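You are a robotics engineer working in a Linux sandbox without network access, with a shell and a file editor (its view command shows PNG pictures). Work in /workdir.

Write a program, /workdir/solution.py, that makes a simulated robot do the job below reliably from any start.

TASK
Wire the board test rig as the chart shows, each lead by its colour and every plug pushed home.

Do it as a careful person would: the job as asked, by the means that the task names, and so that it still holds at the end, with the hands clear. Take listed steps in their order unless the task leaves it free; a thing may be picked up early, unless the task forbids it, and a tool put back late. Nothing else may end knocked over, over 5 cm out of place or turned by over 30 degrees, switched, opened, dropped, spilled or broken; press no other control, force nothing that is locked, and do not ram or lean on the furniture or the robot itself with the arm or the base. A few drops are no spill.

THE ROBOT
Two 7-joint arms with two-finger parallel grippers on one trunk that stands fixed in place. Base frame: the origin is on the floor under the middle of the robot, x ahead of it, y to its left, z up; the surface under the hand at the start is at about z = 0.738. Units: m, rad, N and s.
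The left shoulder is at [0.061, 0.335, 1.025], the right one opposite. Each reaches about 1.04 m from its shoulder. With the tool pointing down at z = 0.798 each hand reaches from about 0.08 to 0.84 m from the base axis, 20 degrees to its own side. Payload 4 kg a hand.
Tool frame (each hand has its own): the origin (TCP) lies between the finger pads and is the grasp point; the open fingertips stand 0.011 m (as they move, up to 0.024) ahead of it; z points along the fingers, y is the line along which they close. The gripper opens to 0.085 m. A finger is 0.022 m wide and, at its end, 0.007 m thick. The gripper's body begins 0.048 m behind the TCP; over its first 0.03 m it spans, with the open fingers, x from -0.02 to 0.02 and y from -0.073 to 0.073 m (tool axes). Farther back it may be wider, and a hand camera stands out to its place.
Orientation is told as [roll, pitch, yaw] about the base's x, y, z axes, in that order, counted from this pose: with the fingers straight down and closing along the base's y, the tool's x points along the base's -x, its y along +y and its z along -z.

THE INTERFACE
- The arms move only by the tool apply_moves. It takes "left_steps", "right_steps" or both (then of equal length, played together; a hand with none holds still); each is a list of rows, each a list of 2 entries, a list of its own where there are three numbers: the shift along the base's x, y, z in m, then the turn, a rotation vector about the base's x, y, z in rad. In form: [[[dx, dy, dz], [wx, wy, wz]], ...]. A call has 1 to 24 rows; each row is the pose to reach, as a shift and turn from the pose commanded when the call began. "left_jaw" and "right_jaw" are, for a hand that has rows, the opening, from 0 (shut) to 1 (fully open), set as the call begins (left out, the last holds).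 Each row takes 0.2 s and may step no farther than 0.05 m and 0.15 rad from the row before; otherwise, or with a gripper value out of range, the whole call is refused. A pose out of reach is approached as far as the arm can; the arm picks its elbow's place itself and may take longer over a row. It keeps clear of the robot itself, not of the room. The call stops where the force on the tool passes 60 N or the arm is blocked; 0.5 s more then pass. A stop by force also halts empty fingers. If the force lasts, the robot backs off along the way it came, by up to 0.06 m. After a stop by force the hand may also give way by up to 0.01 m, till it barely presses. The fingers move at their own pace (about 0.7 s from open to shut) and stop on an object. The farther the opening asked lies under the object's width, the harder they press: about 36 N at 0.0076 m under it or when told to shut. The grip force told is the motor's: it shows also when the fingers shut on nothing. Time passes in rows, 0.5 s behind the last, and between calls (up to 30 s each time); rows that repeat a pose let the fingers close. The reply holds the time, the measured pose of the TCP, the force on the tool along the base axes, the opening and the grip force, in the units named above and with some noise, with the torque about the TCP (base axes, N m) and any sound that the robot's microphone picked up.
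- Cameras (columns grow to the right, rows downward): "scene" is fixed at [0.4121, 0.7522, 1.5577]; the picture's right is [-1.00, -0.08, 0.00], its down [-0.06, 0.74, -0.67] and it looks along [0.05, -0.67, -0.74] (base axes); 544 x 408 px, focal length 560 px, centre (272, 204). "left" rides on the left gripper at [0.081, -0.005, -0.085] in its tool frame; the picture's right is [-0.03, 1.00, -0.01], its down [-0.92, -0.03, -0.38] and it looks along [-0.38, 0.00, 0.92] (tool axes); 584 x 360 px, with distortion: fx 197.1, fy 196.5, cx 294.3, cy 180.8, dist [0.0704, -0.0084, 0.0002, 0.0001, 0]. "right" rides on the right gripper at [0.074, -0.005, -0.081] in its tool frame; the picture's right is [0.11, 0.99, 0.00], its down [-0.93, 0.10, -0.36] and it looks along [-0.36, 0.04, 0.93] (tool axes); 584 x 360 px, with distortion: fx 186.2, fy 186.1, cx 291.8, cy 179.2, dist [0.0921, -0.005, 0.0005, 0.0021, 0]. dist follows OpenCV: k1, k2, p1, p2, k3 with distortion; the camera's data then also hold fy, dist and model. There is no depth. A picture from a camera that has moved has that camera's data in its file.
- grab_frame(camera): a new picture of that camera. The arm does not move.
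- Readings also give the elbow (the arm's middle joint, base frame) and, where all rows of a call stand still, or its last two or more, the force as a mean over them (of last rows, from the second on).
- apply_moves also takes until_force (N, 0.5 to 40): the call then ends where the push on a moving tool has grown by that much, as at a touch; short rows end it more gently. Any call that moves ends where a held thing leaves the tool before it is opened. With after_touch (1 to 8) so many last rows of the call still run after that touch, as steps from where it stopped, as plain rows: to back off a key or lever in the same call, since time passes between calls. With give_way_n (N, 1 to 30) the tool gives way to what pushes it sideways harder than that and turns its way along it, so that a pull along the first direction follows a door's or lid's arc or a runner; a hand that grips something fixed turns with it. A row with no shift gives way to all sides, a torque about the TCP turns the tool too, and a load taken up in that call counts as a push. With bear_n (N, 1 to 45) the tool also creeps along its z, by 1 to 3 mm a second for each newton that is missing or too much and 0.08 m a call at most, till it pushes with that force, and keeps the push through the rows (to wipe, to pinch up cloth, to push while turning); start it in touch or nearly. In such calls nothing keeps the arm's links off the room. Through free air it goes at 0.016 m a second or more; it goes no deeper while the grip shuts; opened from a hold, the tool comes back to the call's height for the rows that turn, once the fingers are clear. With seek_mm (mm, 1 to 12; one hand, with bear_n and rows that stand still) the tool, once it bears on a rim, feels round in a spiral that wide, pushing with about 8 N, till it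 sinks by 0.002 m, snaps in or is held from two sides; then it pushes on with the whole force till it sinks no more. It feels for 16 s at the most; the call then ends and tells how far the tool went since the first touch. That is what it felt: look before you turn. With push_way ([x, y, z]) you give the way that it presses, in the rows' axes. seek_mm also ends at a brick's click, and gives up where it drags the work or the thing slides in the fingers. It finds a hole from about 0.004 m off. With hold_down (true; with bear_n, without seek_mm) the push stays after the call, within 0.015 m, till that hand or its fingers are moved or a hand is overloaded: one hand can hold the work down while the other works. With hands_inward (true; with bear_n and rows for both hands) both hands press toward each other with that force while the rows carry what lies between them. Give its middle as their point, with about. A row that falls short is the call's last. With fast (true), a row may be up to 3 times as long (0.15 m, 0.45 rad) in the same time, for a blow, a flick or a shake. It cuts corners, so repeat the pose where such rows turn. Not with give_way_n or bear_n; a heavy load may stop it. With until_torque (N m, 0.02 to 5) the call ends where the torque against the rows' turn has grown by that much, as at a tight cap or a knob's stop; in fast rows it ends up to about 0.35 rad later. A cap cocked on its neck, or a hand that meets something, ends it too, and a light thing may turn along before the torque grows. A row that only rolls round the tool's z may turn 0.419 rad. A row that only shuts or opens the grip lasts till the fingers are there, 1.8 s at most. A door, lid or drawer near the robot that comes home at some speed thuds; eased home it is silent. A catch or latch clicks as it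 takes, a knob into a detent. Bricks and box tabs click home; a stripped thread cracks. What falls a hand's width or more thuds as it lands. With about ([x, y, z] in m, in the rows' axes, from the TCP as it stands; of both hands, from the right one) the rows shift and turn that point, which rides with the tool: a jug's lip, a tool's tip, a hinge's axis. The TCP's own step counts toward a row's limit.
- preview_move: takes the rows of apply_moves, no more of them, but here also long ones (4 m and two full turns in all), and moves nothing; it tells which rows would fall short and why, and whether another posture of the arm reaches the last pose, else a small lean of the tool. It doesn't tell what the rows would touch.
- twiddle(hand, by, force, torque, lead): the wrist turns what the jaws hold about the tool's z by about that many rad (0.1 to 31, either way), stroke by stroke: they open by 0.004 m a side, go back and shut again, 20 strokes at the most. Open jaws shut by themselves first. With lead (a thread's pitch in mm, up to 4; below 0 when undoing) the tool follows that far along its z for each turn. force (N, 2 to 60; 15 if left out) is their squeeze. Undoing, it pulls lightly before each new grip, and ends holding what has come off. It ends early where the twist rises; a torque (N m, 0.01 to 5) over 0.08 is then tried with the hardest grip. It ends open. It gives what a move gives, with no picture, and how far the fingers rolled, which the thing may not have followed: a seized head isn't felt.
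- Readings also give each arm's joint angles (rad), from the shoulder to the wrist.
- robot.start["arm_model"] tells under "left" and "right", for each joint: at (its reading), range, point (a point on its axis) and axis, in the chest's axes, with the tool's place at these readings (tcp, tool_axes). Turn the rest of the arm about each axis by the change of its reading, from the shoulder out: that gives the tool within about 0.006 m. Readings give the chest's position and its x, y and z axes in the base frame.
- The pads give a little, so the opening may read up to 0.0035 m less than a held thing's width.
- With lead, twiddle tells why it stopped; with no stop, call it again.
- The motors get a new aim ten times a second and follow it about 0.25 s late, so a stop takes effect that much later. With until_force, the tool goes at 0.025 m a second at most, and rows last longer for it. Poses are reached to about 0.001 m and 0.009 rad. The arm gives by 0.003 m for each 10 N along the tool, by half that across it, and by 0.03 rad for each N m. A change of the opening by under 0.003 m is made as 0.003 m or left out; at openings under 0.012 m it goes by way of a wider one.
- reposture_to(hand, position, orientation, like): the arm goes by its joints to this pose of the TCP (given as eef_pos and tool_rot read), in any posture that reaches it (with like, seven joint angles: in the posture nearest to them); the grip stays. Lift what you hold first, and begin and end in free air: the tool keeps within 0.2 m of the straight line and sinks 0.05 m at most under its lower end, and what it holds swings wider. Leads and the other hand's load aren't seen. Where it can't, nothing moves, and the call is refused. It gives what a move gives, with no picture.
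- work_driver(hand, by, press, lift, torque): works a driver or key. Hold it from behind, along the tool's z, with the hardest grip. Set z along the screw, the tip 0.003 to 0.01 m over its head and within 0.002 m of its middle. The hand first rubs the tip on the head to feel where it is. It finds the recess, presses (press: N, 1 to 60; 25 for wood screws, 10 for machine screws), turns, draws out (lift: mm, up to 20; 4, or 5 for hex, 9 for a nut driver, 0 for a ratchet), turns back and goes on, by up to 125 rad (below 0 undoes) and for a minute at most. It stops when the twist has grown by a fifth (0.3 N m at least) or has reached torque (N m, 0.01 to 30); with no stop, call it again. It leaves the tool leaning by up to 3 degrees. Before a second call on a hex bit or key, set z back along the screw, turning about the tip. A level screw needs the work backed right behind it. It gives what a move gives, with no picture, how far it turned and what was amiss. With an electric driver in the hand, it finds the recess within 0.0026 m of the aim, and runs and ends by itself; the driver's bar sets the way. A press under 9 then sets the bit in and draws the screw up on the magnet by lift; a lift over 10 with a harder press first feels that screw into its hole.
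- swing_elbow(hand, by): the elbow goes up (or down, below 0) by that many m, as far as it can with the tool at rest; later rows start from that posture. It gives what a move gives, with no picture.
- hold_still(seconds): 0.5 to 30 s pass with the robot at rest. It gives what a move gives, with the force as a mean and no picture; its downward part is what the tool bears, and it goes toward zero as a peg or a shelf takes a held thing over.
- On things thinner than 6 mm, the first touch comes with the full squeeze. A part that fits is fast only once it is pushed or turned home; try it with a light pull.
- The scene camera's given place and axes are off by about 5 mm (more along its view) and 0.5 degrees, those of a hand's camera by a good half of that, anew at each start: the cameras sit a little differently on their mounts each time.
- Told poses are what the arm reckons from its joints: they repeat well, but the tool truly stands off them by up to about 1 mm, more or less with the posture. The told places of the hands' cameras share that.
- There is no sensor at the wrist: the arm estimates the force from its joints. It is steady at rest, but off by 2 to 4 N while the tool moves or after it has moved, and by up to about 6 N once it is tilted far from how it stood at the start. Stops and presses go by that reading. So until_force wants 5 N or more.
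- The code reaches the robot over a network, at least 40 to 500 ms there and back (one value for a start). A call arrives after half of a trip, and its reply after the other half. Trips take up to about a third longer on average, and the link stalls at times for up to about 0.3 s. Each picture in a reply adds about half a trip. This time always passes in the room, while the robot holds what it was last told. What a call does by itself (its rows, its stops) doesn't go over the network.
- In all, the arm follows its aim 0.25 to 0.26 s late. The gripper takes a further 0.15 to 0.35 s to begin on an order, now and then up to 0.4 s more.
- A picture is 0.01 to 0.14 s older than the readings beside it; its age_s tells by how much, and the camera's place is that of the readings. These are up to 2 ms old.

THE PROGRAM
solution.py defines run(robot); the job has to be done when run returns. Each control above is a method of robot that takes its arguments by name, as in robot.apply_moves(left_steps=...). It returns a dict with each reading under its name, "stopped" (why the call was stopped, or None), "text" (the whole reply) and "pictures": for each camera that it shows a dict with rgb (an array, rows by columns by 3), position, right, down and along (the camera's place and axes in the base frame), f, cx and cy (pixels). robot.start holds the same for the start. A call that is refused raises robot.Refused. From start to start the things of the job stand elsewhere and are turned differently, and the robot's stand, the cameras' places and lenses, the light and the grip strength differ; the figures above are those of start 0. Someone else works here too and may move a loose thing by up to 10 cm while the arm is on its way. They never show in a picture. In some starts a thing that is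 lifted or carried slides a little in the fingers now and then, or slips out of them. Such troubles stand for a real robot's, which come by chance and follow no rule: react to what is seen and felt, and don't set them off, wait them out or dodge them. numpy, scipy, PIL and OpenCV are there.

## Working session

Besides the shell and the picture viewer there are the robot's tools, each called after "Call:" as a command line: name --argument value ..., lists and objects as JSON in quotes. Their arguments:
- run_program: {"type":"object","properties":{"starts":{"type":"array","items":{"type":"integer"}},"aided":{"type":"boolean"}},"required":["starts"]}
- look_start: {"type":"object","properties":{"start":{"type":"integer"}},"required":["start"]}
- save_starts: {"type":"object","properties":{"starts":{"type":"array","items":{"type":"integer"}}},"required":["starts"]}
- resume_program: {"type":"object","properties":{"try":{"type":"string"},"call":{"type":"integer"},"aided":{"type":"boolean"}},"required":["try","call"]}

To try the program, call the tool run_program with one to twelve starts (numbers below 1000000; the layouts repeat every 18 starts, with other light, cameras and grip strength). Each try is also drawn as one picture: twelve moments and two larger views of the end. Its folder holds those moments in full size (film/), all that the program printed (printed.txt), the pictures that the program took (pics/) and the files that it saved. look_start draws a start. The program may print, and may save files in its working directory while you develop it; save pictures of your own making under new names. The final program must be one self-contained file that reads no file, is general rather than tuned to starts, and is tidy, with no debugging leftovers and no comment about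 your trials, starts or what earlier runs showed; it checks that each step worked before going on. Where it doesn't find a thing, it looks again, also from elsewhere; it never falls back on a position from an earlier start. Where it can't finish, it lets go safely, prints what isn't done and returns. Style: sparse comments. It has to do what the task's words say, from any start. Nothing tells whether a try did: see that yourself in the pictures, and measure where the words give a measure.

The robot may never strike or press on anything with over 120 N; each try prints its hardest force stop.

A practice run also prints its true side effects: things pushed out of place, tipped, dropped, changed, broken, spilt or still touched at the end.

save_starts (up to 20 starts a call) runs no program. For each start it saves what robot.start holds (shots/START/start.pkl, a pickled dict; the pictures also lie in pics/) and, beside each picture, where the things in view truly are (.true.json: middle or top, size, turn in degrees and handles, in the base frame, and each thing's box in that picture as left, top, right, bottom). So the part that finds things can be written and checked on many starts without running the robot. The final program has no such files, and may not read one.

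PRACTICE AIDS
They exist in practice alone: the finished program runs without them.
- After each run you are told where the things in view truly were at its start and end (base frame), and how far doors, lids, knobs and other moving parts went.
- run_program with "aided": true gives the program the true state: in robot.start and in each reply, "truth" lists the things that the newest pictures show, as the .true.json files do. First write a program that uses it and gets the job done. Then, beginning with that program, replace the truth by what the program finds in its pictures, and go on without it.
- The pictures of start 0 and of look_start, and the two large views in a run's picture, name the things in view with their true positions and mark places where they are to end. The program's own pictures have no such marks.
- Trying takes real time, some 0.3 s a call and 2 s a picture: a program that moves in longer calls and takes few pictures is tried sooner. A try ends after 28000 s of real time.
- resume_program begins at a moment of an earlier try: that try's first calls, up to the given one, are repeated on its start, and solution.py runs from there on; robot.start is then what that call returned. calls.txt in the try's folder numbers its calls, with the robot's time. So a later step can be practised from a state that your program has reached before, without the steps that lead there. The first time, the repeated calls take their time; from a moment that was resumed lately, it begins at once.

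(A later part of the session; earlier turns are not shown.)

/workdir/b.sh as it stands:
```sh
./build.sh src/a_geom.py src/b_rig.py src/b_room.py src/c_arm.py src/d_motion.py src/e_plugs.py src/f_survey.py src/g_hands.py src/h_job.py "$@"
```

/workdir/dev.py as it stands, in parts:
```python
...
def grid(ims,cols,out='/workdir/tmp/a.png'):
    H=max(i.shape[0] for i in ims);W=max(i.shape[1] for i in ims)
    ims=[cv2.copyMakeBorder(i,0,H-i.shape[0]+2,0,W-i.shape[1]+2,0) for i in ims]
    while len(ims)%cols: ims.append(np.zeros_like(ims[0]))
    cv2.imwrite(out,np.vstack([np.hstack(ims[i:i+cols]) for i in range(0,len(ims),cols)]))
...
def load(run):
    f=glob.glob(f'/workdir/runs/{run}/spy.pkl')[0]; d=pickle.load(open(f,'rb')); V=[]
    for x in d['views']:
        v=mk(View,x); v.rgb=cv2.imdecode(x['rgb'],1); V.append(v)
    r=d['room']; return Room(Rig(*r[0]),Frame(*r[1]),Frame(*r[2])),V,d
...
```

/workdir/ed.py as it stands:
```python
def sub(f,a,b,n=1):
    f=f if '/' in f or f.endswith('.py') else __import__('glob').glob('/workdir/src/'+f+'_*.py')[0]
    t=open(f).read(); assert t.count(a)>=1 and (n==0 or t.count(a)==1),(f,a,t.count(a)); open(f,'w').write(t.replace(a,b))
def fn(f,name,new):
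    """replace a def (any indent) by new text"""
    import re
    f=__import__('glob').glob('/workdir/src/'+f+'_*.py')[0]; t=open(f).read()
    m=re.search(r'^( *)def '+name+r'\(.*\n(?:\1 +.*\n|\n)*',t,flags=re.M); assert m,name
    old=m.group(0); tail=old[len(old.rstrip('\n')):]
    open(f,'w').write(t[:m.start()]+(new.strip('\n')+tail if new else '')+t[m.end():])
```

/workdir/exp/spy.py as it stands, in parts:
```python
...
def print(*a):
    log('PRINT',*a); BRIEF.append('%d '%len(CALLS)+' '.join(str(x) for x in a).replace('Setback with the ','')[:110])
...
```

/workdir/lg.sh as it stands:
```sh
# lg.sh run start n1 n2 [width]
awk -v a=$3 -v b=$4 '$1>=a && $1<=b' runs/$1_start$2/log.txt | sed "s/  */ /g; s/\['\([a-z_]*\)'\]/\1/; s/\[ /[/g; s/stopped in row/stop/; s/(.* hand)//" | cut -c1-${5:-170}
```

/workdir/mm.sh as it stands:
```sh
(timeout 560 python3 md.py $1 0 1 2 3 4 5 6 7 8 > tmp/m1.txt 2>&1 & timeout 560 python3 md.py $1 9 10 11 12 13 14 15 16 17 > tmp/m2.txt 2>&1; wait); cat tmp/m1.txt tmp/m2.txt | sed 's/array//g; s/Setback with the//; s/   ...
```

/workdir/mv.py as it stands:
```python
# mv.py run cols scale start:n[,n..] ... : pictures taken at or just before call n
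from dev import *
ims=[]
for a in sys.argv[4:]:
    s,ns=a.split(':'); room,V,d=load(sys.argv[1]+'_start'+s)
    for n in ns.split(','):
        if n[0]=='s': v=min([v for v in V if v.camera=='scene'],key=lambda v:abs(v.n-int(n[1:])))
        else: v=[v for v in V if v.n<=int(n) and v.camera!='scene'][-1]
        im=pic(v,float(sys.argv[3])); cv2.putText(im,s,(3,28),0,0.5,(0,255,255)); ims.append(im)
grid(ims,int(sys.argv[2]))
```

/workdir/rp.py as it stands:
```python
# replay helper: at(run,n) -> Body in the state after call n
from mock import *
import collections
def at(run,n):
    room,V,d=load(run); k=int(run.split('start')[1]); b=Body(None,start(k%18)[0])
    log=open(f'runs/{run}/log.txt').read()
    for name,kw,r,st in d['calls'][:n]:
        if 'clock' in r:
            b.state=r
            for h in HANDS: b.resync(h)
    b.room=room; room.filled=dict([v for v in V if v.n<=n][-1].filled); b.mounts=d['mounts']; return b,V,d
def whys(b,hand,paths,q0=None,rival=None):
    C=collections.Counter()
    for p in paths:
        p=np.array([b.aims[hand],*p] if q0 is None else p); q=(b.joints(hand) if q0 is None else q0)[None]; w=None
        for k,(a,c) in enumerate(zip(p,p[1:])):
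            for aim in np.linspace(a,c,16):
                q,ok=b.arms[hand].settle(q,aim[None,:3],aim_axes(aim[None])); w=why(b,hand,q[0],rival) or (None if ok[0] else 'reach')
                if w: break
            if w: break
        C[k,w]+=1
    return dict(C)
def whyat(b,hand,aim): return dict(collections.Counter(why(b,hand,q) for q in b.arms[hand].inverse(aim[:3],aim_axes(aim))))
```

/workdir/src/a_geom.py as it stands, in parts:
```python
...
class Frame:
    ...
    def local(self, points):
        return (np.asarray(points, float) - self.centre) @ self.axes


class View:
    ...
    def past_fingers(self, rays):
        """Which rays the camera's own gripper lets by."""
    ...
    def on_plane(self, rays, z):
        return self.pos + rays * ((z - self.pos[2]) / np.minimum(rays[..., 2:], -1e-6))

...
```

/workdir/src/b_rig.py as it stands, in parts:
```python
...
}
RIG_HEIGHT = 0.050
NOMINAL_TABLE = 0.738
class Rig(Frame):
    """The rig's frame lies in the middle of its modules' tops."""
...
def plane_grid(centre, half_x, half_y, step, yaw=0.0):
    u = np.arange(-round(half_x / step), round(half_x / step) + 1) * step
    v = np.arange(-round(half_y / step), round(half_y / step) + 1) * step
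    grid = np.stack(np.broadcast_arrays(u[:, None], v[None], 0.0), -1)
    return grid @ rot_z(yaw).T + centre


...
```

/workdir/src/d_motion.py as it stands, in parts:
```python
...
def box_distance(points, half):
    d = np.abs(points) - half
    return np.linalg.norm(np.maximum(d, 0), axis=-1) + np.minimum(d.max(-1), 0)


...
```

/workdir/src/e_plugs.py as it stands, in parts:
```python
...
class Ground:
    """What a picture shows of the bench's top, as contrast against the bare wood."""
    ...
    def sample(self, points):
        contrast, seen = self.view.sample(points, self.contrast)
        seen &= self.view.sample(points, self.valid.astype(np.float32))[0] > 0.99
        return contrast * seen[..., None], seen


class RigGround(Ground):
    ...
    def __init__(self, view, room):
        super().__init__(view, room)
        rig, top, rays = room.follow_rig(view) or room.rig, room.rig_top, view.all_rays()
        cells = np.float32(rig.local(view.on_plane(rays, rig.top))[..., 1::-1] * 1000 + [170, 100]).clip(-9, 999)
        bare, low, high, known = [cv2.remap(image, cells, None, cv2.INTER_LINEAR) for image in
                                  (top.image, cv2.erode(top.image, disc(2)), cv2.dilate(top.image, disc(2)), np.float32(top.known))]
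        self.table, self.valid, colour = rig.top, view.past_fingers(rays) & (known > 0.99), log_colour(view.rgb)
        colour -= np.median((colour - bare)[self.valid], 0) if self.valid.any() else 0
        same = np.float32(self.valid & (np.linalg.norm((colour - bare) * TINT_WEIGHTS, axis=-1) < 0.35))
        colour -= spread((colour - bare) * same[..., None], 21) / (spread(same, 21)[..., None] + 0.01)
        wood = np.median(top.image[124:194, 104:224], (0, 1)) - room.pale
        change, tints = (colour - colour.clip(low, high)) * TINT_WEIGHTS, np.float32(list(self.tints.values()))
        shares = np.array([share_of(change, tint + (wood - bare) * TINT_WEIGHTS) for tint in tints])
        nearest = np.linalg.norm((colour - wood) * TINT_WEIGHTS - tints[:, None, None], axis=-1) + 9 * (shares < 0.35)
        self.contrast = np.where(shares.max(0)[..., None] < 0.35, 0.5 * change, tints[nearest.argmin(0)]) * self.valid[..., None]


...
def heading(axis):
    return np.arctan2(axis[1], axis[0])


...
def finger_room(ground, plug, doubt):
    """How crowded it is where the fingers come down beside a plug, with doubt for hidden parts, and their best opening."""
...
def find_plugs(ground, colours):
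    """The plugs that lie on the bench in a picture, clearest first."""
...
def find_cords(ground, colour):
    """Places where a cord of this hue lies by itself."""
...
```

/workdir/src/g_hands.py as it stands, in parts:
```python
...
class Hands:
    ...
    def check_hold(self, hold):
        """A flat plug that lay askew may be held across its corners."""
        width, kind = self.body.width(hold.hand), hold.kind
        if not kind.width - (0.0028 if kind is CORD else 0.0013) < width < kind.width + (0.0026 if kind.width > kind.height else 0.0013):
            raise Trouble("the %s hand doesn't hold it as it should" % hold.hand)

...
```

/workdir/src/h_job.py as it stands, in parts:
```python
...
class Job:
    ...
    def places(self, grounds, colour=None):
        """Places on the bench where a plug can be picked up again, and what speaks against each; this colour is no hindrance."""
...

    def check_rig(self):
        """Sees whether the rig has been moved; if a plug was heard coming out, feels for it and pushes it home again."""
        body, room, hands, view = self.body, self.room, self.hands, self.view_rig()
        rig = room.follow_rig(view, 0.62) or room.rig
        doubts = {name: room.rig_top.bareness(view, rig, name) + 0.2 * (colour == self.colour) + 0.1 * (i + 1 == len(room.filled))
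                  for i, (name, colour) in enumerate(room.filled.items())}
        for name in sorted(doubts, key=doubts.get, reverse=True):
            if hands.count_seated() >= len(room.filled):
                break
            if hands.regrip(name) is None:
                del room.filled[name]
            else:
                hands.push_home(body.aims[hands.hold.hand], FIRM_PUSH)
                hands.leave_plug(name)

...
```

```bash
cd /workdir && cat > tmp/e.py <<'EOF'
from ed import *
sub('src/b_rig.py','''RIG_HEIGHT = 0.050''','''SHINY_PATCH = (-42, 53), (16, 33)  # middle and half size of the circuit board on the jig
RIG_HEIGHT = 0.050''')
sub('e','''        cells = np.float32(rig.local(view.on_plane(rays, rig.top))[..., 1::-1] * 1000 + [170, 100]).clip(-9, 999)
''','''        places = rig.local(view.on_plane(rays, rig.top))[..., :2] * 1000
        cells, matt = np.float32(places[..., ::-1] + [170, 100]).clip(-9, 999), box_distance(places - SHINY_PATCH[0], SHINY_PATCH[1]) > 0
''')
sub('e','view.past_fingers(rays) & (known > 0.99), log_colour','view.past_fingers(rays) & (known > 0.99) & matt, log_colour')
EOF
PYTHONPATH=$PYTHONPATH:. python3 tmp/e.py; python3 rg.py 045 86:308 && bash mm.sh 3 2>&1 | tail -30 | cut -c1-150; bash b.sh exp/spy.py
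```

```text
0 968s r7; nopick green [ 0.57 -0.22 0.74] 15 {'room19': 20, None: 35} [((1, 'room12'), 96)] [0.56 0.33 0.97 4.59 0.09 0. ]
 nopick green [ 0.57 -0.22 0.74] 15 {'room19': 20, None: 35} [((1, 'room12'), 96)] [0.56 0.33 0.97 4.59 0.09 0. ]
Traceback (most recent call last):
 File "/workdir/md.py", line 38, in <module>
 for k in sys.argv[2:]: trial(int(k),int(sys.argv[1]))
 ~~~~~^^^^^^^^^^^^^^^^^^^^^^^^^
 File "/workdir/mock.py", line 75, in trial
 w=f_survey.survey(body); ts=m.t; J.append(Job(body,w)); J[0].work(); [J[0].look_around(i) for i in range(4)]
 ~~~~~~~~~^^
 File "/workdir/src/h_job.py", line 304, in work
 if not self.attempt(self.finish_lead if self.anchor(self.colour) else self.begin_lead):
 ~~~~~~~~~~~~^^^^^^^^^^^^^^^^^^^^^^^^^^^^^^^^^^^^^^^^^^^^^^^^^^^^^^^^^^^^^^^^^^^
 File "/workdir/mock.py", line 65, in att
 try: step()
 ~~~~^^
 File "/workdir/src/h_job.py", line 199, in begin_lead
 if not self.fetch(self.open_leads()):
 ~~~~~~~~~~^^^^^^^^^^^^^^^^^^^
 File "/workdir/src/h_job.py", line 178, in fetch
 if traces and self.fetch_near(max(traces, key=lambda trace: trace.score).centre, colour):
 ~~~~~~~~~~~~~~~^^^^^^^^^^^^^^^^^^^^^^^^^^^^^^^^^^^^^^^^^^^^^^^^^^^^^^^^^^^
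 File "/workdir/src/h_job.py", line 163, in fetch_near
 place = self.move_aside(ground, colour) if moves_left else None
 ~~~~~~~~~~~~~~~^^^^^^^^^^^^^^^^
```

```bash
cd /workdir && tail -3 tmp/m1.txt | cut -c1-200; cat tmp/m2.txt | cut -c1-200 | head -5; bash mm.sh 1 2>&1 | tail -30 | cut -c1-130; bash b.sh exp/spy.py
```

```text
    grid = plane_grid(np.array([*ground.view.pos[:2], ground.table + CORD.height / 2]), 0.25, 0.25, 0.001)
                                 ^^^^^^^^^^^^^^^
AttributeError: 'V' object has no attribute 'pos'
9 1009s r18;    nopick black [ 0.57 -0.13  0.74] 16 {'room19': 18, None: 35} [((1, 'room5'), 96)] [0.51 0.36 0.97 4.83 0.09 0.  ]
10 1003s r22; 11 1008s r14; 12 976s r8; 13 1007s r17; 14 1006s r20; 15 978s r7; 16 987s r14; 17 1006s r16; 
0 961s r8; 1 1022s r22; 2 976s r8; 3 981s r13; 4 984s r12; 5 1002s r19; nopick red [0.3 0.35 0.74] 139 {None: 55} [((0, 'j3'), 80)
6 1006s r16; 7 1035s r25; nopick black [ 0.61 -0.34 0.74] 10 {'room19': 16, None: 39} [((1, 'room5'), 104)] [0.67 0.15 0.97 4.52 0
8 986s r13; 9 993s r18; nopick black [ 0.57 -0.13 0.74] 16 {'room19': 18, None: 35} [((1, 'room5'), 96)] [0.51 0.36 0.97 4.83 0.09
10 978s r6; 11 1008s r15; 12 998s r12; 13 986s r10; 14 993s r14; 15 959s r6; 16 978s r16; 17 1015s r19; 
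```

Call:
run_program --starts '[90,92,112,101,102,103,105,115]'

```text
start 90: the program ran to its end; ended at 1264 s after 452 calls; force stops 0; side effects: none; picture: runs/046_start90/film.png
truly, at the start (base frame, m): grey test lead middle [0.74, 0.143, 0.74]; grey barrel plug middle [0.714, 0.243, 0.743], turned 8.0 degrees; grey barrel plug middle [0.756, 0.246, 0.743], turned -24.0 degrees; red test lead middle [0.442, 0.235, 0.74]; red banana plug middle [0.465, 0.342, 0.743], turned -21.0 degrees; red banana plug middle [0.503, 0.327, 0.743], turned 159.0 degrees; yellow test lead middle [0.542, 0.289, 0.74]; yellow banana plug middle [0.638, 0.359, 0.743], turned 102.0 degrees; yellow banana plug middle [0.631, 0.317, 0.742], turned -90.0 degrees; black test lead middle [0.407, -0.288, 0.74]; black banana plug middle [0.517, -0.289, 0.743], turned -104.0 degrees; black banana plug middle [0.506, -0.328, 0.743], turned 76.0 degrees; blue test lead middle [0.412, -0.465, 0.744]; blue banana plug middle [0.486, -0.409, 0.743], turned -60.0 degrees; blue banana plug middle [0.541, -0.472, 0.743], turned 140.0 degrees; green test lead middle [0.319, -0.481, 0.74]
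truly, at the end (base frame, m): grey test lead middle [0.549, 0.096, 0.821]; grey barrel plug middle [0.577, 0.038, 0.796], turned 135.0 degrees; grey barrel plug middle [0.591, 0.121, 0.796], turned -124.0 degrees; red test lead middle [0.537, -0.085, 0.824]; red banana plug middle [0.573, -0.006, 0.792], turned 155.0 degrees; red banana plug middle [0.564, -0.106, 0.792], turned -24.0 degrees; yellow test lead middle [0.546, -0.089, 0.806]; yellow banana plug middle [0.56, -0.148, 0.792], turned -48.0 degrees; yellow banana plug middle [0.489, -0.042, 0.792], turned 87.0 degrees; black test lead middle [0.499, 0.006, 0.826]; black banana plug middle [0.493, 0.002, 0.792], turned -43.0 degrees; black banana plug middle [0.569, -0.049, 0.792], turned 96.0 degrees; blue test lead middle [0.461, -0.101, 0.807]; blue banana plug middle [0.448, -0.038, 0.792], turned -88.0 degrees; blue banana plug middle [0.438, -0.137, 0.792], turned 21.0 degrees; green test lead middle [0.423, -0.02, 0.814]
 
0 setbacks, 1263 s sim, 2337 s real

start 92: the program ran to its end; ended at 1333 s after 539 calls; force stops 0; side effects: none; picture: runs/046_start92/film.png
truly, at the start (base frame, m): grey test lead middle [0.595, 0.185, 0.744]; grey barrel plug middle [0.584, 0.291, 0.747], turned -90.0 degrees; grey barrel plug middle [0.624, 0.288, 0.747], turned -108.0 degrees; red test lead middle [0.357, 0.243, 0.745]; red banana plug middle [0.332, 0.346, 0.747], turned -142.0 degrees; red banana plug middle [0.368, 0.35, 0.747], turned 178.0 degrees; yellow test lead middle [0.49, 0.341, 0.745]; yellow banana plug middle [0.473, 0.476, 0.747], turned 1.0 degrees; yellow banana plug middle [0.531, 0.41, 0.747], turned -171.0 degrees; black test lead middle [0.5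, -0.273, 0.746]; black banana plug middle [0.602, -0.236, 0.747], turned 100.0 degrees; black banana plug middle [0.61, -0.277, 0.747], turned 100.0 degrees; blue test lead middle [0.394, -0.346, 0.743]; blue banana plug middle [0.476, -0.278, 0.747], turned 85.0 degrees; blue banana plug middle [0.503, -0.341, 0.747], turned 115.0 degrees; green test lead middle [0.525, -0.498, 0.745]
truly, at the end (base frame, m): grey test lead middle [0.604, 0.102, 0.831]; grey barrel plug middle [0.627, 0.092, 0.801], turned -49.0 degrees; grey barrel plug middle [0.636, 0.175, 0.801], turned -88.0 degrees; red test lead middle [0.664, -0.009, 0.809]; red banana plug middle [0.625, 0.048, 0.797], turned 7.0 degrees; red banana plug middle [0.622, -0.053, 0.797], turned 3.0 degrees; yellow test lead middle [0.546, -0.058, 0.813]; yellow banana plug middle [0.544, 0.006, 0.797], turned 52.0 degrees; yellow banana plug middle [0.62, -0.095, 0.797], turned -48.0 degrees; black test lead middle [0.584, 0.067, 0.83]; black banana plug middle [0.545, 0.05, 0.797], turned -102.0 degrees; black banana plug middle [0.624, 0.004, 0.797], turned 125.0 degrees; blue test lead middle [0.472, -0.055, 0.826]; blue banana plug middle [0.502, 0.008, 0.797], turned -101.0 degrees; blue banana plug middle [0.499, -0.091, 0.797], turned 68.0 degrees; green test lead middle [0.513, -0.005, 0.828]
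378 green lead: the plug didn't go into VOLTMETER -. 
1 setbacks, 1333 s sim, 2728 s real

start 112: the program ran to its end; ended at 1298 s after 500 calls; force stops 0; side effects: none; picture: runs/046_start112/film.png
truly, at the start (base frame, m): grey test lead middle [0.515, 0.337, 0.737]; grey barrel plug middle [0.545, 0.409, 0.739], turned -58.0 degrees; grey barrel plug middle [0.609, 0.415, 0.739], turned 143.0 degrees; red test lead middle [0.368, 0.308, 0.737]; red banana plug middle [0.36, 0.409, 0.739], turned -2.0 degrees; red banana plug middle [0.393, 0.421, 0.739], turned 175.0 degrees; yellow test lead middle [0.439, 0.357, 0.738]; yellow banana plug middle [0.439, 0.477, 0.739], turned -27.0 degrees; yellow banana plug middle [0.49, 0.442, 0.739], turned -32.0 degrees; black test lead middle [0.393, -0.217, 0.738]; black banana plug middle [0.513, -0.201, 0.739], turned -79.0 degrees; black banana plug middle [0.482, -0.257, 0.739], turned 84.0 degrees; blue test lead middle [0.278, -0.301, 0.737]; blue banana plug middle [0.379, -0.218, 0.74], turned 25.0 degrees; blue banana plug middle [0.368, -0.296, 0.739], turned 121.0 degrees; green test lead middle [0.442, -0.247, 0.741]
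truly, at the end (base frame, m): grey test lead middle [0.494, 0.134, 0.812]; grey barrel plug middle [0.521, 0.135, 0.793], turned 62.0 degrees; grey barrel plug middle [0.504, 0.217, 0.793], turned -86.0 degrees; red test lead middle [0.511, 0.033, 0.815]; red banana plug middle [0.534, 0.092, 0.789], turned -3.0 degrees; red banana plug middle [0.562, -0.004, 0.789], turned -38.0 degrees; yellow test lead middle [0.505, -0.047, 0.814]; yellow banana plug middle [0.469, 0.028, 0.789], turned -124.0 degrees; yellow banana plug middle [0.574, -0.045, 0.789], turned -18.0 degrees; black test lead middle [0.498, 0.073, 0.82]; black banana plug middle [0.457, 0.07, 0.789], turned 127.0 degrees; black banana plug middle [0.546, 0.05, 0.789], turned 163.0 degrees; blue test lead middle [0.475, -0.034, 0.804]; blue banana plug middle [0.457, -0.079, 0.789], turned 161.0 degrees; blue banana plug middle [0.429, 0.016, 0.789], turned 14.0 degrees; green test lead middle [0.421, -0.001, 0.806]
250 white lead: the right arm finds no clear way on. 
2 setbacks, 1298 s sim, 2299 s real

start 101: the program ran to its end; ended at 1344 s after 483 calls; force stops 0; side effects: none; picture: runs/046_start101/film.png
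truly, at the start (base frame, m): grey test lead middle [0.508, 0.271, 0.735]; grey barrel plug middle [0.532, 0.367, 0.737], turned -11.0 degrees; grey barrel plug middle [0.544, 0.372, 0.737], turned 169.0 degrees; red test lead middle [0.367, 0.253, 0.735]; red banana plug middle [0.361, 0.347, 0.737], turned -154.0 degrees; red banana plug middle [0.402, 0.339, 0.737], turned -69.0 degrees; yellow test lead middle [0.463, 0.286, 0.735]; yellow banana plug middle [0.434, 0.393, 0.737], turned 5.0 degrees; yellow banana plug middle [0.474, 0.396, 0.737], turned -176.0 degrees; black test lead middle [0.369, -0.231, 0.735]; black banana plug middle [0.482, -0.246, 0.737], turned -114.0 degrees; black banana plug middle [0.454, -0.288, 0.737], turned 83.0 degrees; blue test lead middle [0.329, -0.322, 0.734]; blue banana plug middle [0.427, -0.313, 0.737], turned -97.0 degrees; blue banana plug middle [0.445, -0.354, 0.737], turned 79.0 degrees; green test lead middle [0.347, -0.33, 0.738]
truly, at the end (base frame, m): grey test lead middle [0.504, 0.111, 0.805]; grey barrel plug middle [0.54, 0.15, 0.79], turned -109.0 degrees; grey barrel plug middle [0.505, 0.073, 0.79], turned -154.0 degrees; red test lead middle [0.512, -0.028, 0.797]; red banana plug middle [0.456, -0.063, 0.787], turned 7.0 degrees; red banana plug middle [0.49, 0.032, 0.787], turned -4.0 degrees; yellow test lead middle [0.453, -0.05, 0.809]; yellow banana plug middle [0.441, -0.102, 0.786], turned -39.0 degrees; yellow banana plug middle [0.4, 0.018, 0.787], turned 112.0 degrees; black test lead middle [0.432, 0.028, 0.812]; black banana plug middle [0.415, 0.059, 0.787], turned -115.0 degrees; black banana plug middle [0.475, -0.009, 0.787], turned 133.0 degrees; blue test lead middle [0.354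, -0.031, 0.8]; blue banana plug middle [0.361, 0.032, 0.787], turned -80.0 degrees; blue banana plug middle [0.327, -0.061, 0.787], turned 96.0 degrees; green test lead middle [0.365, 0.038, 0.803]
 
0 setbacks, 1344 s sim, 2325 s real

start 102: the program ran to its end; ended at 2321 s after 842 calls; force stops 0; side effects: none; picture: runs/046_start102/film.png
truly, at the start (base frame, m): grey test lead middle [0.578, 0.288, 0.744]; grey barrel plug middle [0.556, 0.357, 0.744], turned 18.0 degrees; grey barrel plug middle [0.504, 0.382, 0.744], turned 41.0 degrees; red test lead middle [0.324, 0.252, 0.742]; red banana plug middle [0.353, 0.371, 0.744], turned -11.0 degrees; red banana plug middle [0.366, 0.332, 0.744], turned 165.0 degrees; yellow test lead middle [0.438, 0.325, 0.742]; yellow banana plug middle [0.416, 0.449, 0.744], turned 27.0 degrees; yellow banana plug middle [0.445, 0.4, 0.744], turned -158.0 degrees; black test lead middle [0.365, -0.26, 0.742]; black banana plug middle [0.476, -0.276, 0.744], turned -102.0 degrees; black banana plug middle [0.459, -0.298, 0.744], turned 82.0 degrees; blue test lead middle [0.244, -0.374, 0.744]; blue banana plug middle [0.363, -0.367, 0.744], turned 116.0 degrees; blue banana plug middle [0.308, -0.373, 0.744], turned 139.0 degrees; green test lead middle [0.366, -0.494, 0.742]
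truly, at the end (base frame, m): grey test lead middle [0.545, 0.085, 0.846]; grey barrel plug middle [0.524, 0.03, 0.798], turned 169.0 degrees; grey barrel plug middle [0.555, 0.108, 0.798], turned -116.0 degrees; red test lead middle [0.531, -0.079, 0.807]; red banana plug middle [0.48, -0.108, 0.794], turned -5.0 degrees; red banana plug middle [0.51, -0.012, 0.794], turned 148.0 degrees; yellow test lead middle [0.481, -0.075, 0.814]; yellow banana plug middle [0.467, -0.148, 0.794], turned 8.0 degrees; yellow banana plug middle [0.421, -0.03, 0.794], turned 27.0 degrees; black test lead middle [0.495, -0.013, 0.812]; black banana plug middle [0.497, -0.054, 0.794], turned 159.0 degrees; black banana plug middle [0.434, 0.012, 0.794], turned 34.0 degrees; blue test lead middle [0.389, -0.071, 0.815]; blue banana plug middle [0.351, -0.111, 0.794], turned 106.0 degrees; blue banana plug middle [0.381, -0.017, 0.794], turned -31.0 degrees; green test lead middle [0.396, -0.056, 0.811]
756 white lead: no arm can get there. 
9 setbacks, 2321 s sim, 3397 s real

start 103: the program ran to its end; ended at 1101 s after 459 calls; force stops 0; side effects: none; picture: runs/046_start103/film.png
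truly, at the start (base frame, m): grey test lead middle [0.502, 0.438, 0.748]; grey barrel plug middle [0.524, 0.529, 0.75], turned -59.0 degrees; grey barrel plug middle [0.605, 0.504, 0.75], turned 129.0 degrees; red test lead middle [0.344, 0.365, 0.748]; red banana plug middle [0.348, 0.484, 0.75], turned -1.0 degrees; red banana plug middle [0.401, 0.452, 0.75], turned 154.0 degrees; yellow test lead middle [0.485, 0.302, 0.748]; yellow banana plug middle [0.401, 0.369, 0.75], turned -123.0 degrees; yellow banana plug middle [0.428, 0.389, 0.75], turned 34.0 degrees; black test lead middle [0.431, -0.129, 0.748]; black banana plug middle [0.54, -0.15, 0.75], turned -118.0 degrees; black banana plug middle [0.519, -0.177, 0.75], turned 86.0 degrees; blue test lead middle [0.411, -0.24, 0.748]; blue banana plug middle [0.476, -0.217, 0.75], turned -96.0 degrees; blue banana plug middle [0.539, -0.229, 0.75], turned 78.0 degrees; green test lead middle [0.436, -0.348, 0.748]
truly, at the end (base frame, m): grey test lead middle [0.54, 0.147, 0.819]; grey barrel plug middle [0.561, 0.147, 0.804], turned 44.0 degrees; grey barrel plug middle [0.562, 0.231, 0.804], turned -50.0 degrees; red test lead middle [0.62, 0.043, 0.82]; red banana plug middle [0.569, 0.002, 0.8], turned 10.0 degrees; red banana plug middle [0.563, 0.103, 0.8], turned -110.0 degrees; yellow test lead middle [0.524, 0.034, 0.815]; yellow banana plug middle [0.486, 0.055, 0.8], turned -169.0 degrees; yellow banana plug middle [0.571, -0.04, 0.8], turned -50.0 degrees; black test lead middle [0.479, 0.065, 0.827]; black banana plug middle [0.566, 0.059, 0.8], turned 131.0 degrees; black banana plug middle [0.483, 0.099, 0.8], turned 57.0 degrees; blue test lead middle [0.429, 0.033, 0.806]; blue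 banana plug middle [0.444, 0.053, 0.8], turned 167.0 degrees; blue banana plug middle [0.449, -0.046, 0.8], turned -71.0 degrees; green test lead middle [0.468, 0.021, 0.816]
 
0 setbacks, 1101 s sim, 2031 s real

start 105: the program ran to its end; ended at 1126 s after 458 calls; force stops 0; side effects: none; picture: runs/046_start105/film.png
truly, at the start (base frame, m): grey test lead middle [0.62, 0.284, 0.744]; grey barrel plug middle [0.658, 0.386, 0.746], turned 174.0 degrees; grey barrel plug middle [0.637, 0.367, 0.746], turned 23.0 degrees; red test lead middle [0.468, 0.228, 0.744]; red banana plug middle [0.477, 0.316, 0.746], turned -19.0 degrees; red banana plug middle [0.494, 0.34, 0.746], turned -13.0 degrees; yellow test lead middle [0.526, 0.291, 0.744]; yellow banana plug middle [0.54, 0.4, 0.746], turned -21.0 degrees; yellow banana plug middle [0.578, 0.386, 0.746], turned 159.0 degrees; black test lead middle [0.402, -0.256, 0.744]; black banana plug middle [0.507, -0.275, 0.746], turned -109.0 degrees; black banana plug middle [0.496, -0.313, 0.746], turned 72.0 degrees; blue test lead middle [0.317, -0.264, 0.745]; blue banana plug middle [0.408, -0.326, 0.746], turned -129.0 degrees; blue banana plug middle [0.371, -0.356, 0.746], turned -162.0 degrees; green test lead middle [0.334, -0.428, 0.744]
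truly, at the end (base frame, m): grey test lead middle [0.582, 0.05, 0.815]; grey barrel plug middle [0.61, 0.114, 0.799], turned -122.0 degrees; grey barrel plug middle [0.613, 0.03, 0.799], turned 2.0 degrees; red test lead middle [0.587, -0.048, 0.815]; red banana plug middle [0.618, -0.014, 0.796], turned 39.0 degrees; red banana plug middle [0.629, -0.114, 0.796], turned -53.0 degrees; yellow test lead middle [0.568, -0.134, 0.842]; yellow banana plug middle [0.543, -0.066, 0.796], turned 130.0 degrees; yellow banana plug middle [0.633, -0.156, 0.796], turned -50.0 degrees; black test lead middle [0.536, -0.047, 0.818]; black banana plug middle [0.622, -0.057, 0.796], turned 98.0 degrees; black banana plug middle [0.538, -0.022, 0.796], turned 135.0 degrees; blue test lead middle [0.513, -0.123, 0.845]; blue banana plug middle [0.501, -0.071, 0.796], turned -122.0 degrees; blue banana plug middle [0.512, -0.169, 0.796], turned 58.0 degrees; green test lead middle [0.502, -0.084, 0.832]
 
0 setbacks, 1126 s sim, 2054 s real

start 115: the program ran to its end; ended at 1151 s after 474 calls; force stops 0; side effects: none; picture: runs/046_start115/film.png
truly, at the start (base frame, m): grey test lead middle [0.55, 0.32, 0.752]; grey barrel plug middle [0.548, 0.427, 0.755], turned -11.0 degrees; grey barrel plug middle [0.588, 0.42, 0.755], turned 172.0 degrees; red test lead middle [0.334, 0.319, 0.754]; red banana plug middle [0.283, 0.408, 0.755], turned 28.0 degrees; red banana plug middle [0.301, 0.413, 0.755], turned -52.0 degrees; yellow test lead middle [0.366, 0.359, 0.753]; yellow banana plug middle [0.344, 0.467, 0.755], turned 3.0 degrees; yellow banana plug middle [0.384, 0.468, 0.755], turned -178.0 degrees; black test lead middle [0.414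, -0.172, 0.753]; black banana plug middle [0.517, -0.153, 0.755], turned -87.0 degrees; black banana plug middle [0.521, -0.193, 0.755], turned 96.0 degrees; blue test lead middle [0.306, -0.274, 0.751]; blue banana plug middle [0.406, -0.166, 0.755], turned 143.0 degrees; blue banana plug middle [0.393, -0.317, 0.755], turned 105.0 degrees; green test lead middle [0.459, -0.255, 0.753]
truly, at the end (base frame, m): grey test lead middle [0.512, 0.254, 0.815]; grey barrel plug middle [0.533, 0.256, 0.808], turned 101.0 degrees; grey barrel plug middle [0.505, 0.176, 0.808], turned 31.0 degrees; red test lead middle [0.439, 0.105, 0.858]; red banana plug middle [0.469, 0.036, 0.805], turned -89.0 degrees; red banana plug middle [0.495, 0.134, 0.805], turned -93.0 degrees; yellow test lead middle [0.449, 0.064, 0.809]; yellow banana plug middle [0.406, 0.111, 0.805], turned 141.0 degrees; yellow banana plug middle [0.458, -0.005, 0.805], turned -2.0 degrees; black test lead middle [0.482, 0.123, 0.834]; black banana plug middle [0.417, 0.154, 0.805], turned -100.0 degrees; black banana plug middle [0.483, 0.091, 0.805], turned 175.0 degrees; blue test lead middle [0.378, 0.054, 0.819]; blue banana plug middle [0.34, 0.026, 0.805], turned 166.0 degrees; blue banana plug middle [0.365, 0.122, 0.805], turned 42.0 degrees; green test lead middle [0.385, 0.102, 0.823]
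 
0 setbacks, 1151 s sim, 2172 s real
```

```bash
cd /workdir; rm -rf old/src_w11; cp -r src old/src_w11; for s in 92 112 102; do echo "== $s"; grep -E "PRINT|clear_rig|lift_off|DROP" runs/046_start$s/log.txt | grep -v "\['" | cut -c1-150 | sed 's/Setback with the//; s/PRINT//; s/  */ /g; s/ as it should//'; done; python3 ps.py '046_*' | sed 's/  */ /g; s/\[ /[/g'
cat > en.py <<'EOF'
# en.py RUN : last check_rig picture of each start, rectified at plug height
from dev import *
import glob
ims=[]
for f in sorted(glob.glob('runs/%s_*/spy.pkl'%sys.argv[1])):
    run=f.split('/')[1]; room,V,d=load(run); v=[v for v in V if v.tag=='check_rig'][-1]; rig=Rig(*v.rig)
    A=v.sample(plane_grid(rig.centre,0.13,0.2,0.0013,rig.yaw)[::-1,::-1])[0][...,::-1].copy(); h=''.join(str(c[2].get('heard')) for c in d['calls'])
    cv2.putText(A,'%s seated %d'%(run[9:],h.count('snap')-h.count('pop')),(2,12),0,0.45,(255,0,255)); ims.append(A)
grid(ims,4)
EOF
python3 en.py 046
```

```text
== 92
378 951s green lead: the plug didn't go into VOLTMETER -.
== 112
74 191s green lead: the right hand doesn't hold it.
250 626s white lead: the right arm finds no clear way on.
== 102
436 1200s white lead: no arm can get there.
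480 1323s white lead: no arm can get there.
523 1443s white lead: no arm can get there.
528 1451s clear_rig
574 1582s white lead: no arm can get there.
579 1589s clear_rig
619 1707s white lead: no arm can get there.
624 1715s clear_rig
638 1748s white lead: a finger came down on something.
644 1761s clear_rig
659 1800s white lead: a finger came down on something.
665 1813s clear_rig
710 1944s white lead: no arm can get there.
716 1954s clear_rig
756 2072s white lead: no arm can get there.
762 2083s clear_rig
046 92 202 JIG USB r 0.0 S[1 0 0] w-0 18s|F-0|S[-2 1 -5] w-6 10s! OK
046 92 357 VOLTMET l 0.0 S[2 1 3] w-14 6s|F-6|S[4 -4 9] w-0 18s|F6 
046 92 488 DC OUT r 0.44 S[-3 1 5] w-7 6s dw-0.4|F-2|S[1 0 -7] w-12 8s! OK
usb 16 at once 6 [-7.2 -5.7 -1.5 1.8 2.8] firm [-3.5 0.4 2.4 3.1 4.1 4.3 4.5 4.6 5.8] lean 2
ban 81 at once 76 [-2.9 -1.2 -0.2 0.8 2. ] firm [2.1 3.1 3.9 4. ] lean 3
dc 16 at once 15 [-2.4 -1. -0.4 0.3 0.8] firm [] lean 4
```

View /workdir/tmp/a.png

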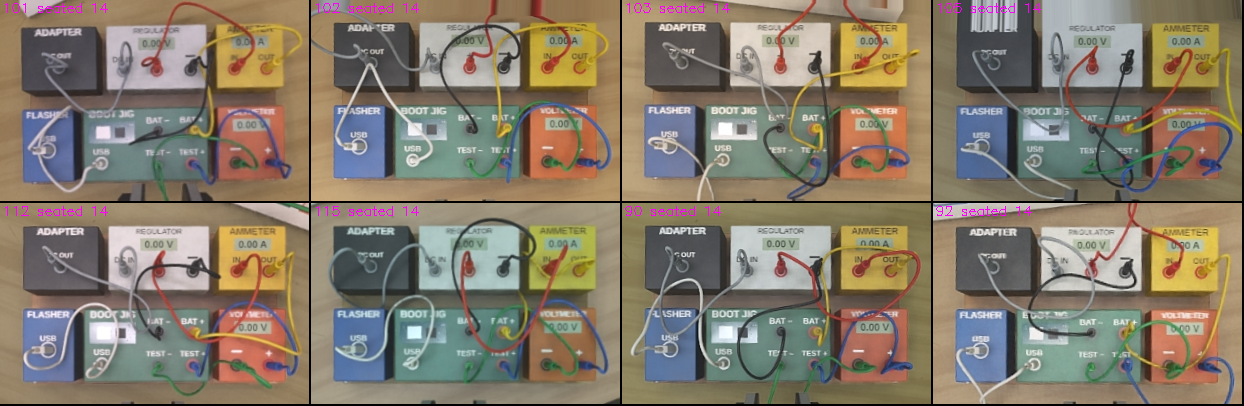

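```bash
cd /workdir && bash lg.sh 046 102 396 437 120 | grep -v " rig "; grep -E "  (drag|pick) .*white" runs/046_start102/log.txt | cut -c1-120;  bash lg.sh 046 102 636 639 150 | head -4
```

```text
400 1092s begin_lead
400 1092s look_around 
404 1099s take_plug 
404 1099s fetch_near [0.527 -0.2266 0.7482] white
406 1104s take_plug 
406 1104s move_aside white
406 1104s close_view right white/cord3 [0.4947 -0.2033 0.7445] hd-36 s0.50 
406 1104s close_view right white/cord3 [0.5221 -0.1796 0.7435] hd-53 s0.50 
406 1104s look_around 
410 1114s take_plug 
410 1114s look_around 
414 1124s take_plug 
414 1124s fetch_near [0.5271 -0.2267 0.7445] white
416 1132s take_plug 
416 1132s move_aside white
416 1132s close_view right white/cord3 [0.4947 -0.2031 0.7445] hd-36 s0.50 
416 1132s close_view right white/cord3 [0.5217 -0.18 0.7435] hd-52 s0.50 
416 1132s look_around 
420 1142s take_plug 
420 1142s fetch_near [0.5295 -0.2262 0.7435] white
422 1148s take_plug 
422 1148s move_aside white
422 1148s close_view right white/cord3 [0.4947 -0.2032 0.7445] hd-36 s0.50 
422 1148s close_view right white/cord3 [0.5212 -0.18 0.7435] hd-52 s0.50 
422 1148s look_around 
428 1163s take_plug 
428 1163s look_around 
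434 1179s take_plug 
434 1179s fetch_near [0.9263 0.0753 0.7435] white
436 1200s PRINT Setback with the white lead: no arm can get there.
436 1200s clear_hands
635 1743s   pick right white/wide16 [ 0.5429 -0.2095  0.7445] hd120 s0.62 0.024 
656 1795s   pick right white/wide16 [ 0.543  -0.2095  0.7445] hd120 s0.63 0.03 
774 2112s    pick right white/wide16 [ 0.5272 -0.2262  0.7445] hd-36 s0.94 0.024 
807 2228s    pick left white/slim12 [0.5152 0.4057 0.7435] hd83 s0.92 0.026 [0.4559 0.1565 0.7902]
637 1748s pick right [0.5371 -0.1964 0.7771] F [-3.9 -0.3 26.1] w 0.0252 
638 1748s PRINT Setback with the white lead: a finger came down on something.
638 1748s clear_hands
```

```bash
cd /workdir && grep -E "white" runs/046_start102/log.txt | head -12 | cut -c1-120; python3 mv.py 046 2 1 102:406,635,656,774; cat > tmp/t.py <<'EOF'
from rp import *
np.set_printoptions(precision=3,suppress=True,linewidth=200)
for n in (406,635,774):
    b,V,d=at('046_start102',n); b.room.pale=d['pale']; v=[v for v in V if v.n<=n and v.camera!='scene'][-1]; b.room.rig=Rig(*v.rig); g=Ground(v,b.room)
    for p in find_plugs(g,['white'])+find_cords(g,'white'): print(n,p.kind.name,p.centre,b.room.rig.local(p.centre)[:2],round(np.degrees(heading(p.axis))),round(p.score,2),np.round(finger_room(g,p,0.08),3),np.round(finger_room(g,p,0.25)[0],3),np.round(finger_room(g,p,0)[0],3))
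EOF
PYTHONPATH=$PYTHONPATH:.:src python3 tmp/t.py
```

```text
323 877s   close_view right white/slim6 [ 0.5473 -0.2081  0.7462] hd112 s0.73 
326 887s  fetch_near [ 0.5271 -0.2267  0.7482] white
329 898s   move_aside  white
329 898s    close_view right white/cord3 [ 0.4943 -0.2033  0.7445] hd-36 s0.50 
329 898s    close_view right white/cord3 [ 0.5218 -0.1795  0.7435] hd-53 s0.50 
404 1099s  fetch_near [ 0.527  -0.2266  0.7482] white
406 1104s   move_aside  white
406 1104s    close_view right white/cord3 [ 0.4947 -0.2033  0.7445] hd-36 s0.50 
406 1104s    close_view right white/cord3 [ 0.5221 -0.1796  0.7435] hd-53 s0.50 
414 1124s  fetch_near [ 0.5271 -0.2267  0.7445] white
416 1132s   move_aside  white
416 1132s    close_view right white/cord3 [ 0.4947 -0.2031  0.7445] hd-36 s0.50 
406 wide [ 0.527 -0.227  0.744] [ 0.124 -0.205] -36 0.95 [0.162 0.024] 0.162 0.162
406 slim [ 0.546 -0.212  0.743] [ 0.138 -0.185] -53 0.86 [0.224 0.02 ] 0.224 0.224
406 cord [ 0.502 -0.209  0.742] [ 0.095 -0.196] 142 0.65 [0.016 0.017] 0.05 0.0
635 wide [ 0.526 -0.227  0.744] [ 0.123 -0.206] -35 0.94 [0.187 0.024] 0.187 0.187
635 slim [ 0.545 -0.213  0.743] [ 0.136 -0.187] -43 0.89 [0.162 0.02 ] 0.162 0.162
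635 cord [ 0.5   -0.209  0.742] [ 0.093 -0.197] 142 0.7 [0.013 0.017] 0.041 0.0
774 wide [ 0.527 -0.226  0.744] [ 0.124 -0.205] -36 0.94 [0.152 0.024] 0.152 0.152
774 slim [ 0.546 -0.211  0.743] [ 0.137 -0.185] -52 0.89 [0.174 0.02 ] 0.174 0.174
774 cord [ 0.502 -0.209  0.742] [ 0.095 -0.196] 142 0.61 [0.026 0.017] 0.062 0.009
```

View /workdir/tmp/a.png

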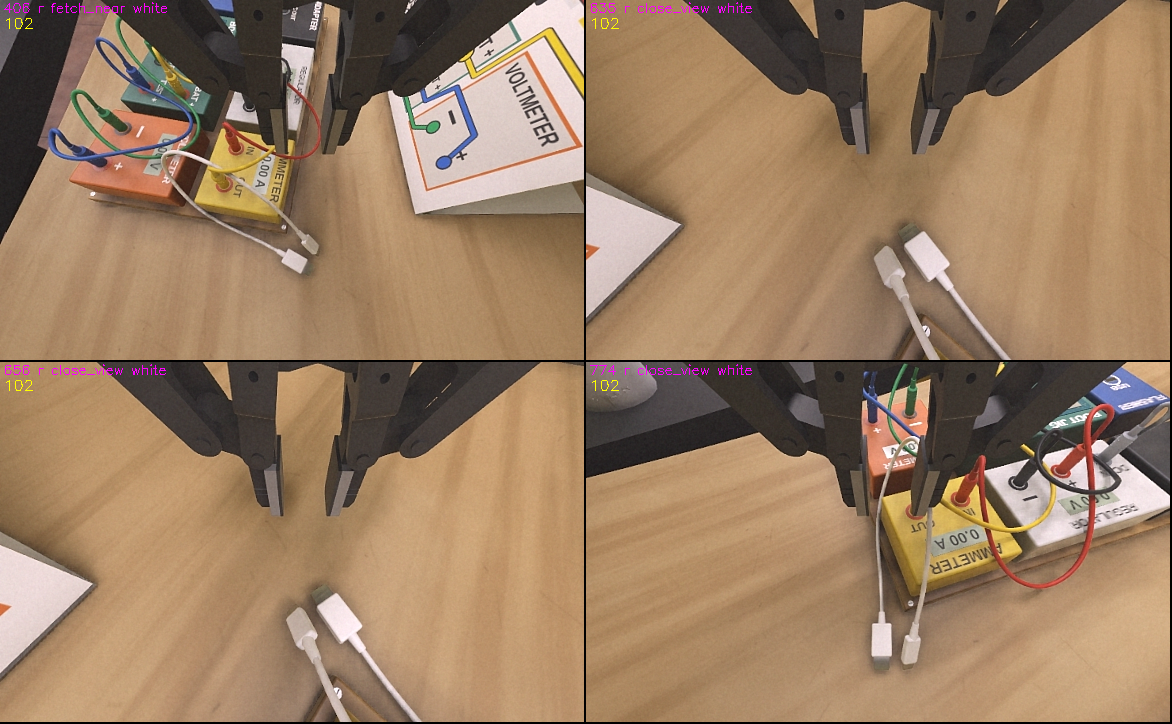

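```bash
cd /workdir && grep -E "  (drag|pick) |s  pick|lay_out" runs/046_start102/log.txt | grep -v "\['" | cut -c1-90 | head -12; python3 - <<'EOF'
import pickle
d=pickle.load(open('/workdir/runs/046_start102/spy.pkl','rb'))
print([(v['n'],v['tag'][:7]) for v in d['views'] if v['camera']=='right' and v['tag'] in('look_around','fetch_near') and v['n']<330])
EOF
```

```text
38 91s   pick left red/banana10 [0.3507 0.3629 0.745 ] hd78 s0.94 0.0236 
50 138s  lay_out 
66 175s    pick right red/banana10 [ 0.6179 -0.3473  0.745 ] hd-70 s0.94 0.0236 [ 0.4789 -
93 250s   pick right blue/banana10 [ 0.3549 -0.3696  0.745 ] hd25 s0.95 0.0236 
105 294s  lay_out 
124 339s    pick right blue/banana10 [ 0.4885 -0.3186  0.745 ] hd-66 s0.94 0.0236 [ 0.3499
154 414s   pick left yellow/banana10 [0.419  0.4412 0.745 ] hd115 s0.93 0.0236 
166 465s  lay_out 
182 502s    pick right yellow/banana10 [ 0.6352 -0.3688  0.745 ] hd-63 s0.91 0.0236 [ 0.46
209 568s   pick right black/banana10 [ 0.4667 -0.274   0.745 ] hd-14 s0.89 0.0236 
223 618s  lay_out 
242 662s    pick right black/banana10 [ 0.5732 -0.3249  0.745 ] hd-83 s0.88 0.0236 [ 0.496
[(36, 'look_ar'), (64, 'fetch_n'), (91, 'look_ar'), (121, 'fetch_n'), (149, 'look_ar'), (180, 'fetch_n'), (207, 'look_ar'), (240, 'fetch_n'), (267, 'look_ar'), (321, 'look_ar'), (329, 'fetch_n')]
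```

```bash
cd /workdir && python3 mv.py 046 3 0.7 102:91,121,207,240,267,321
```

```text
(no output)
```

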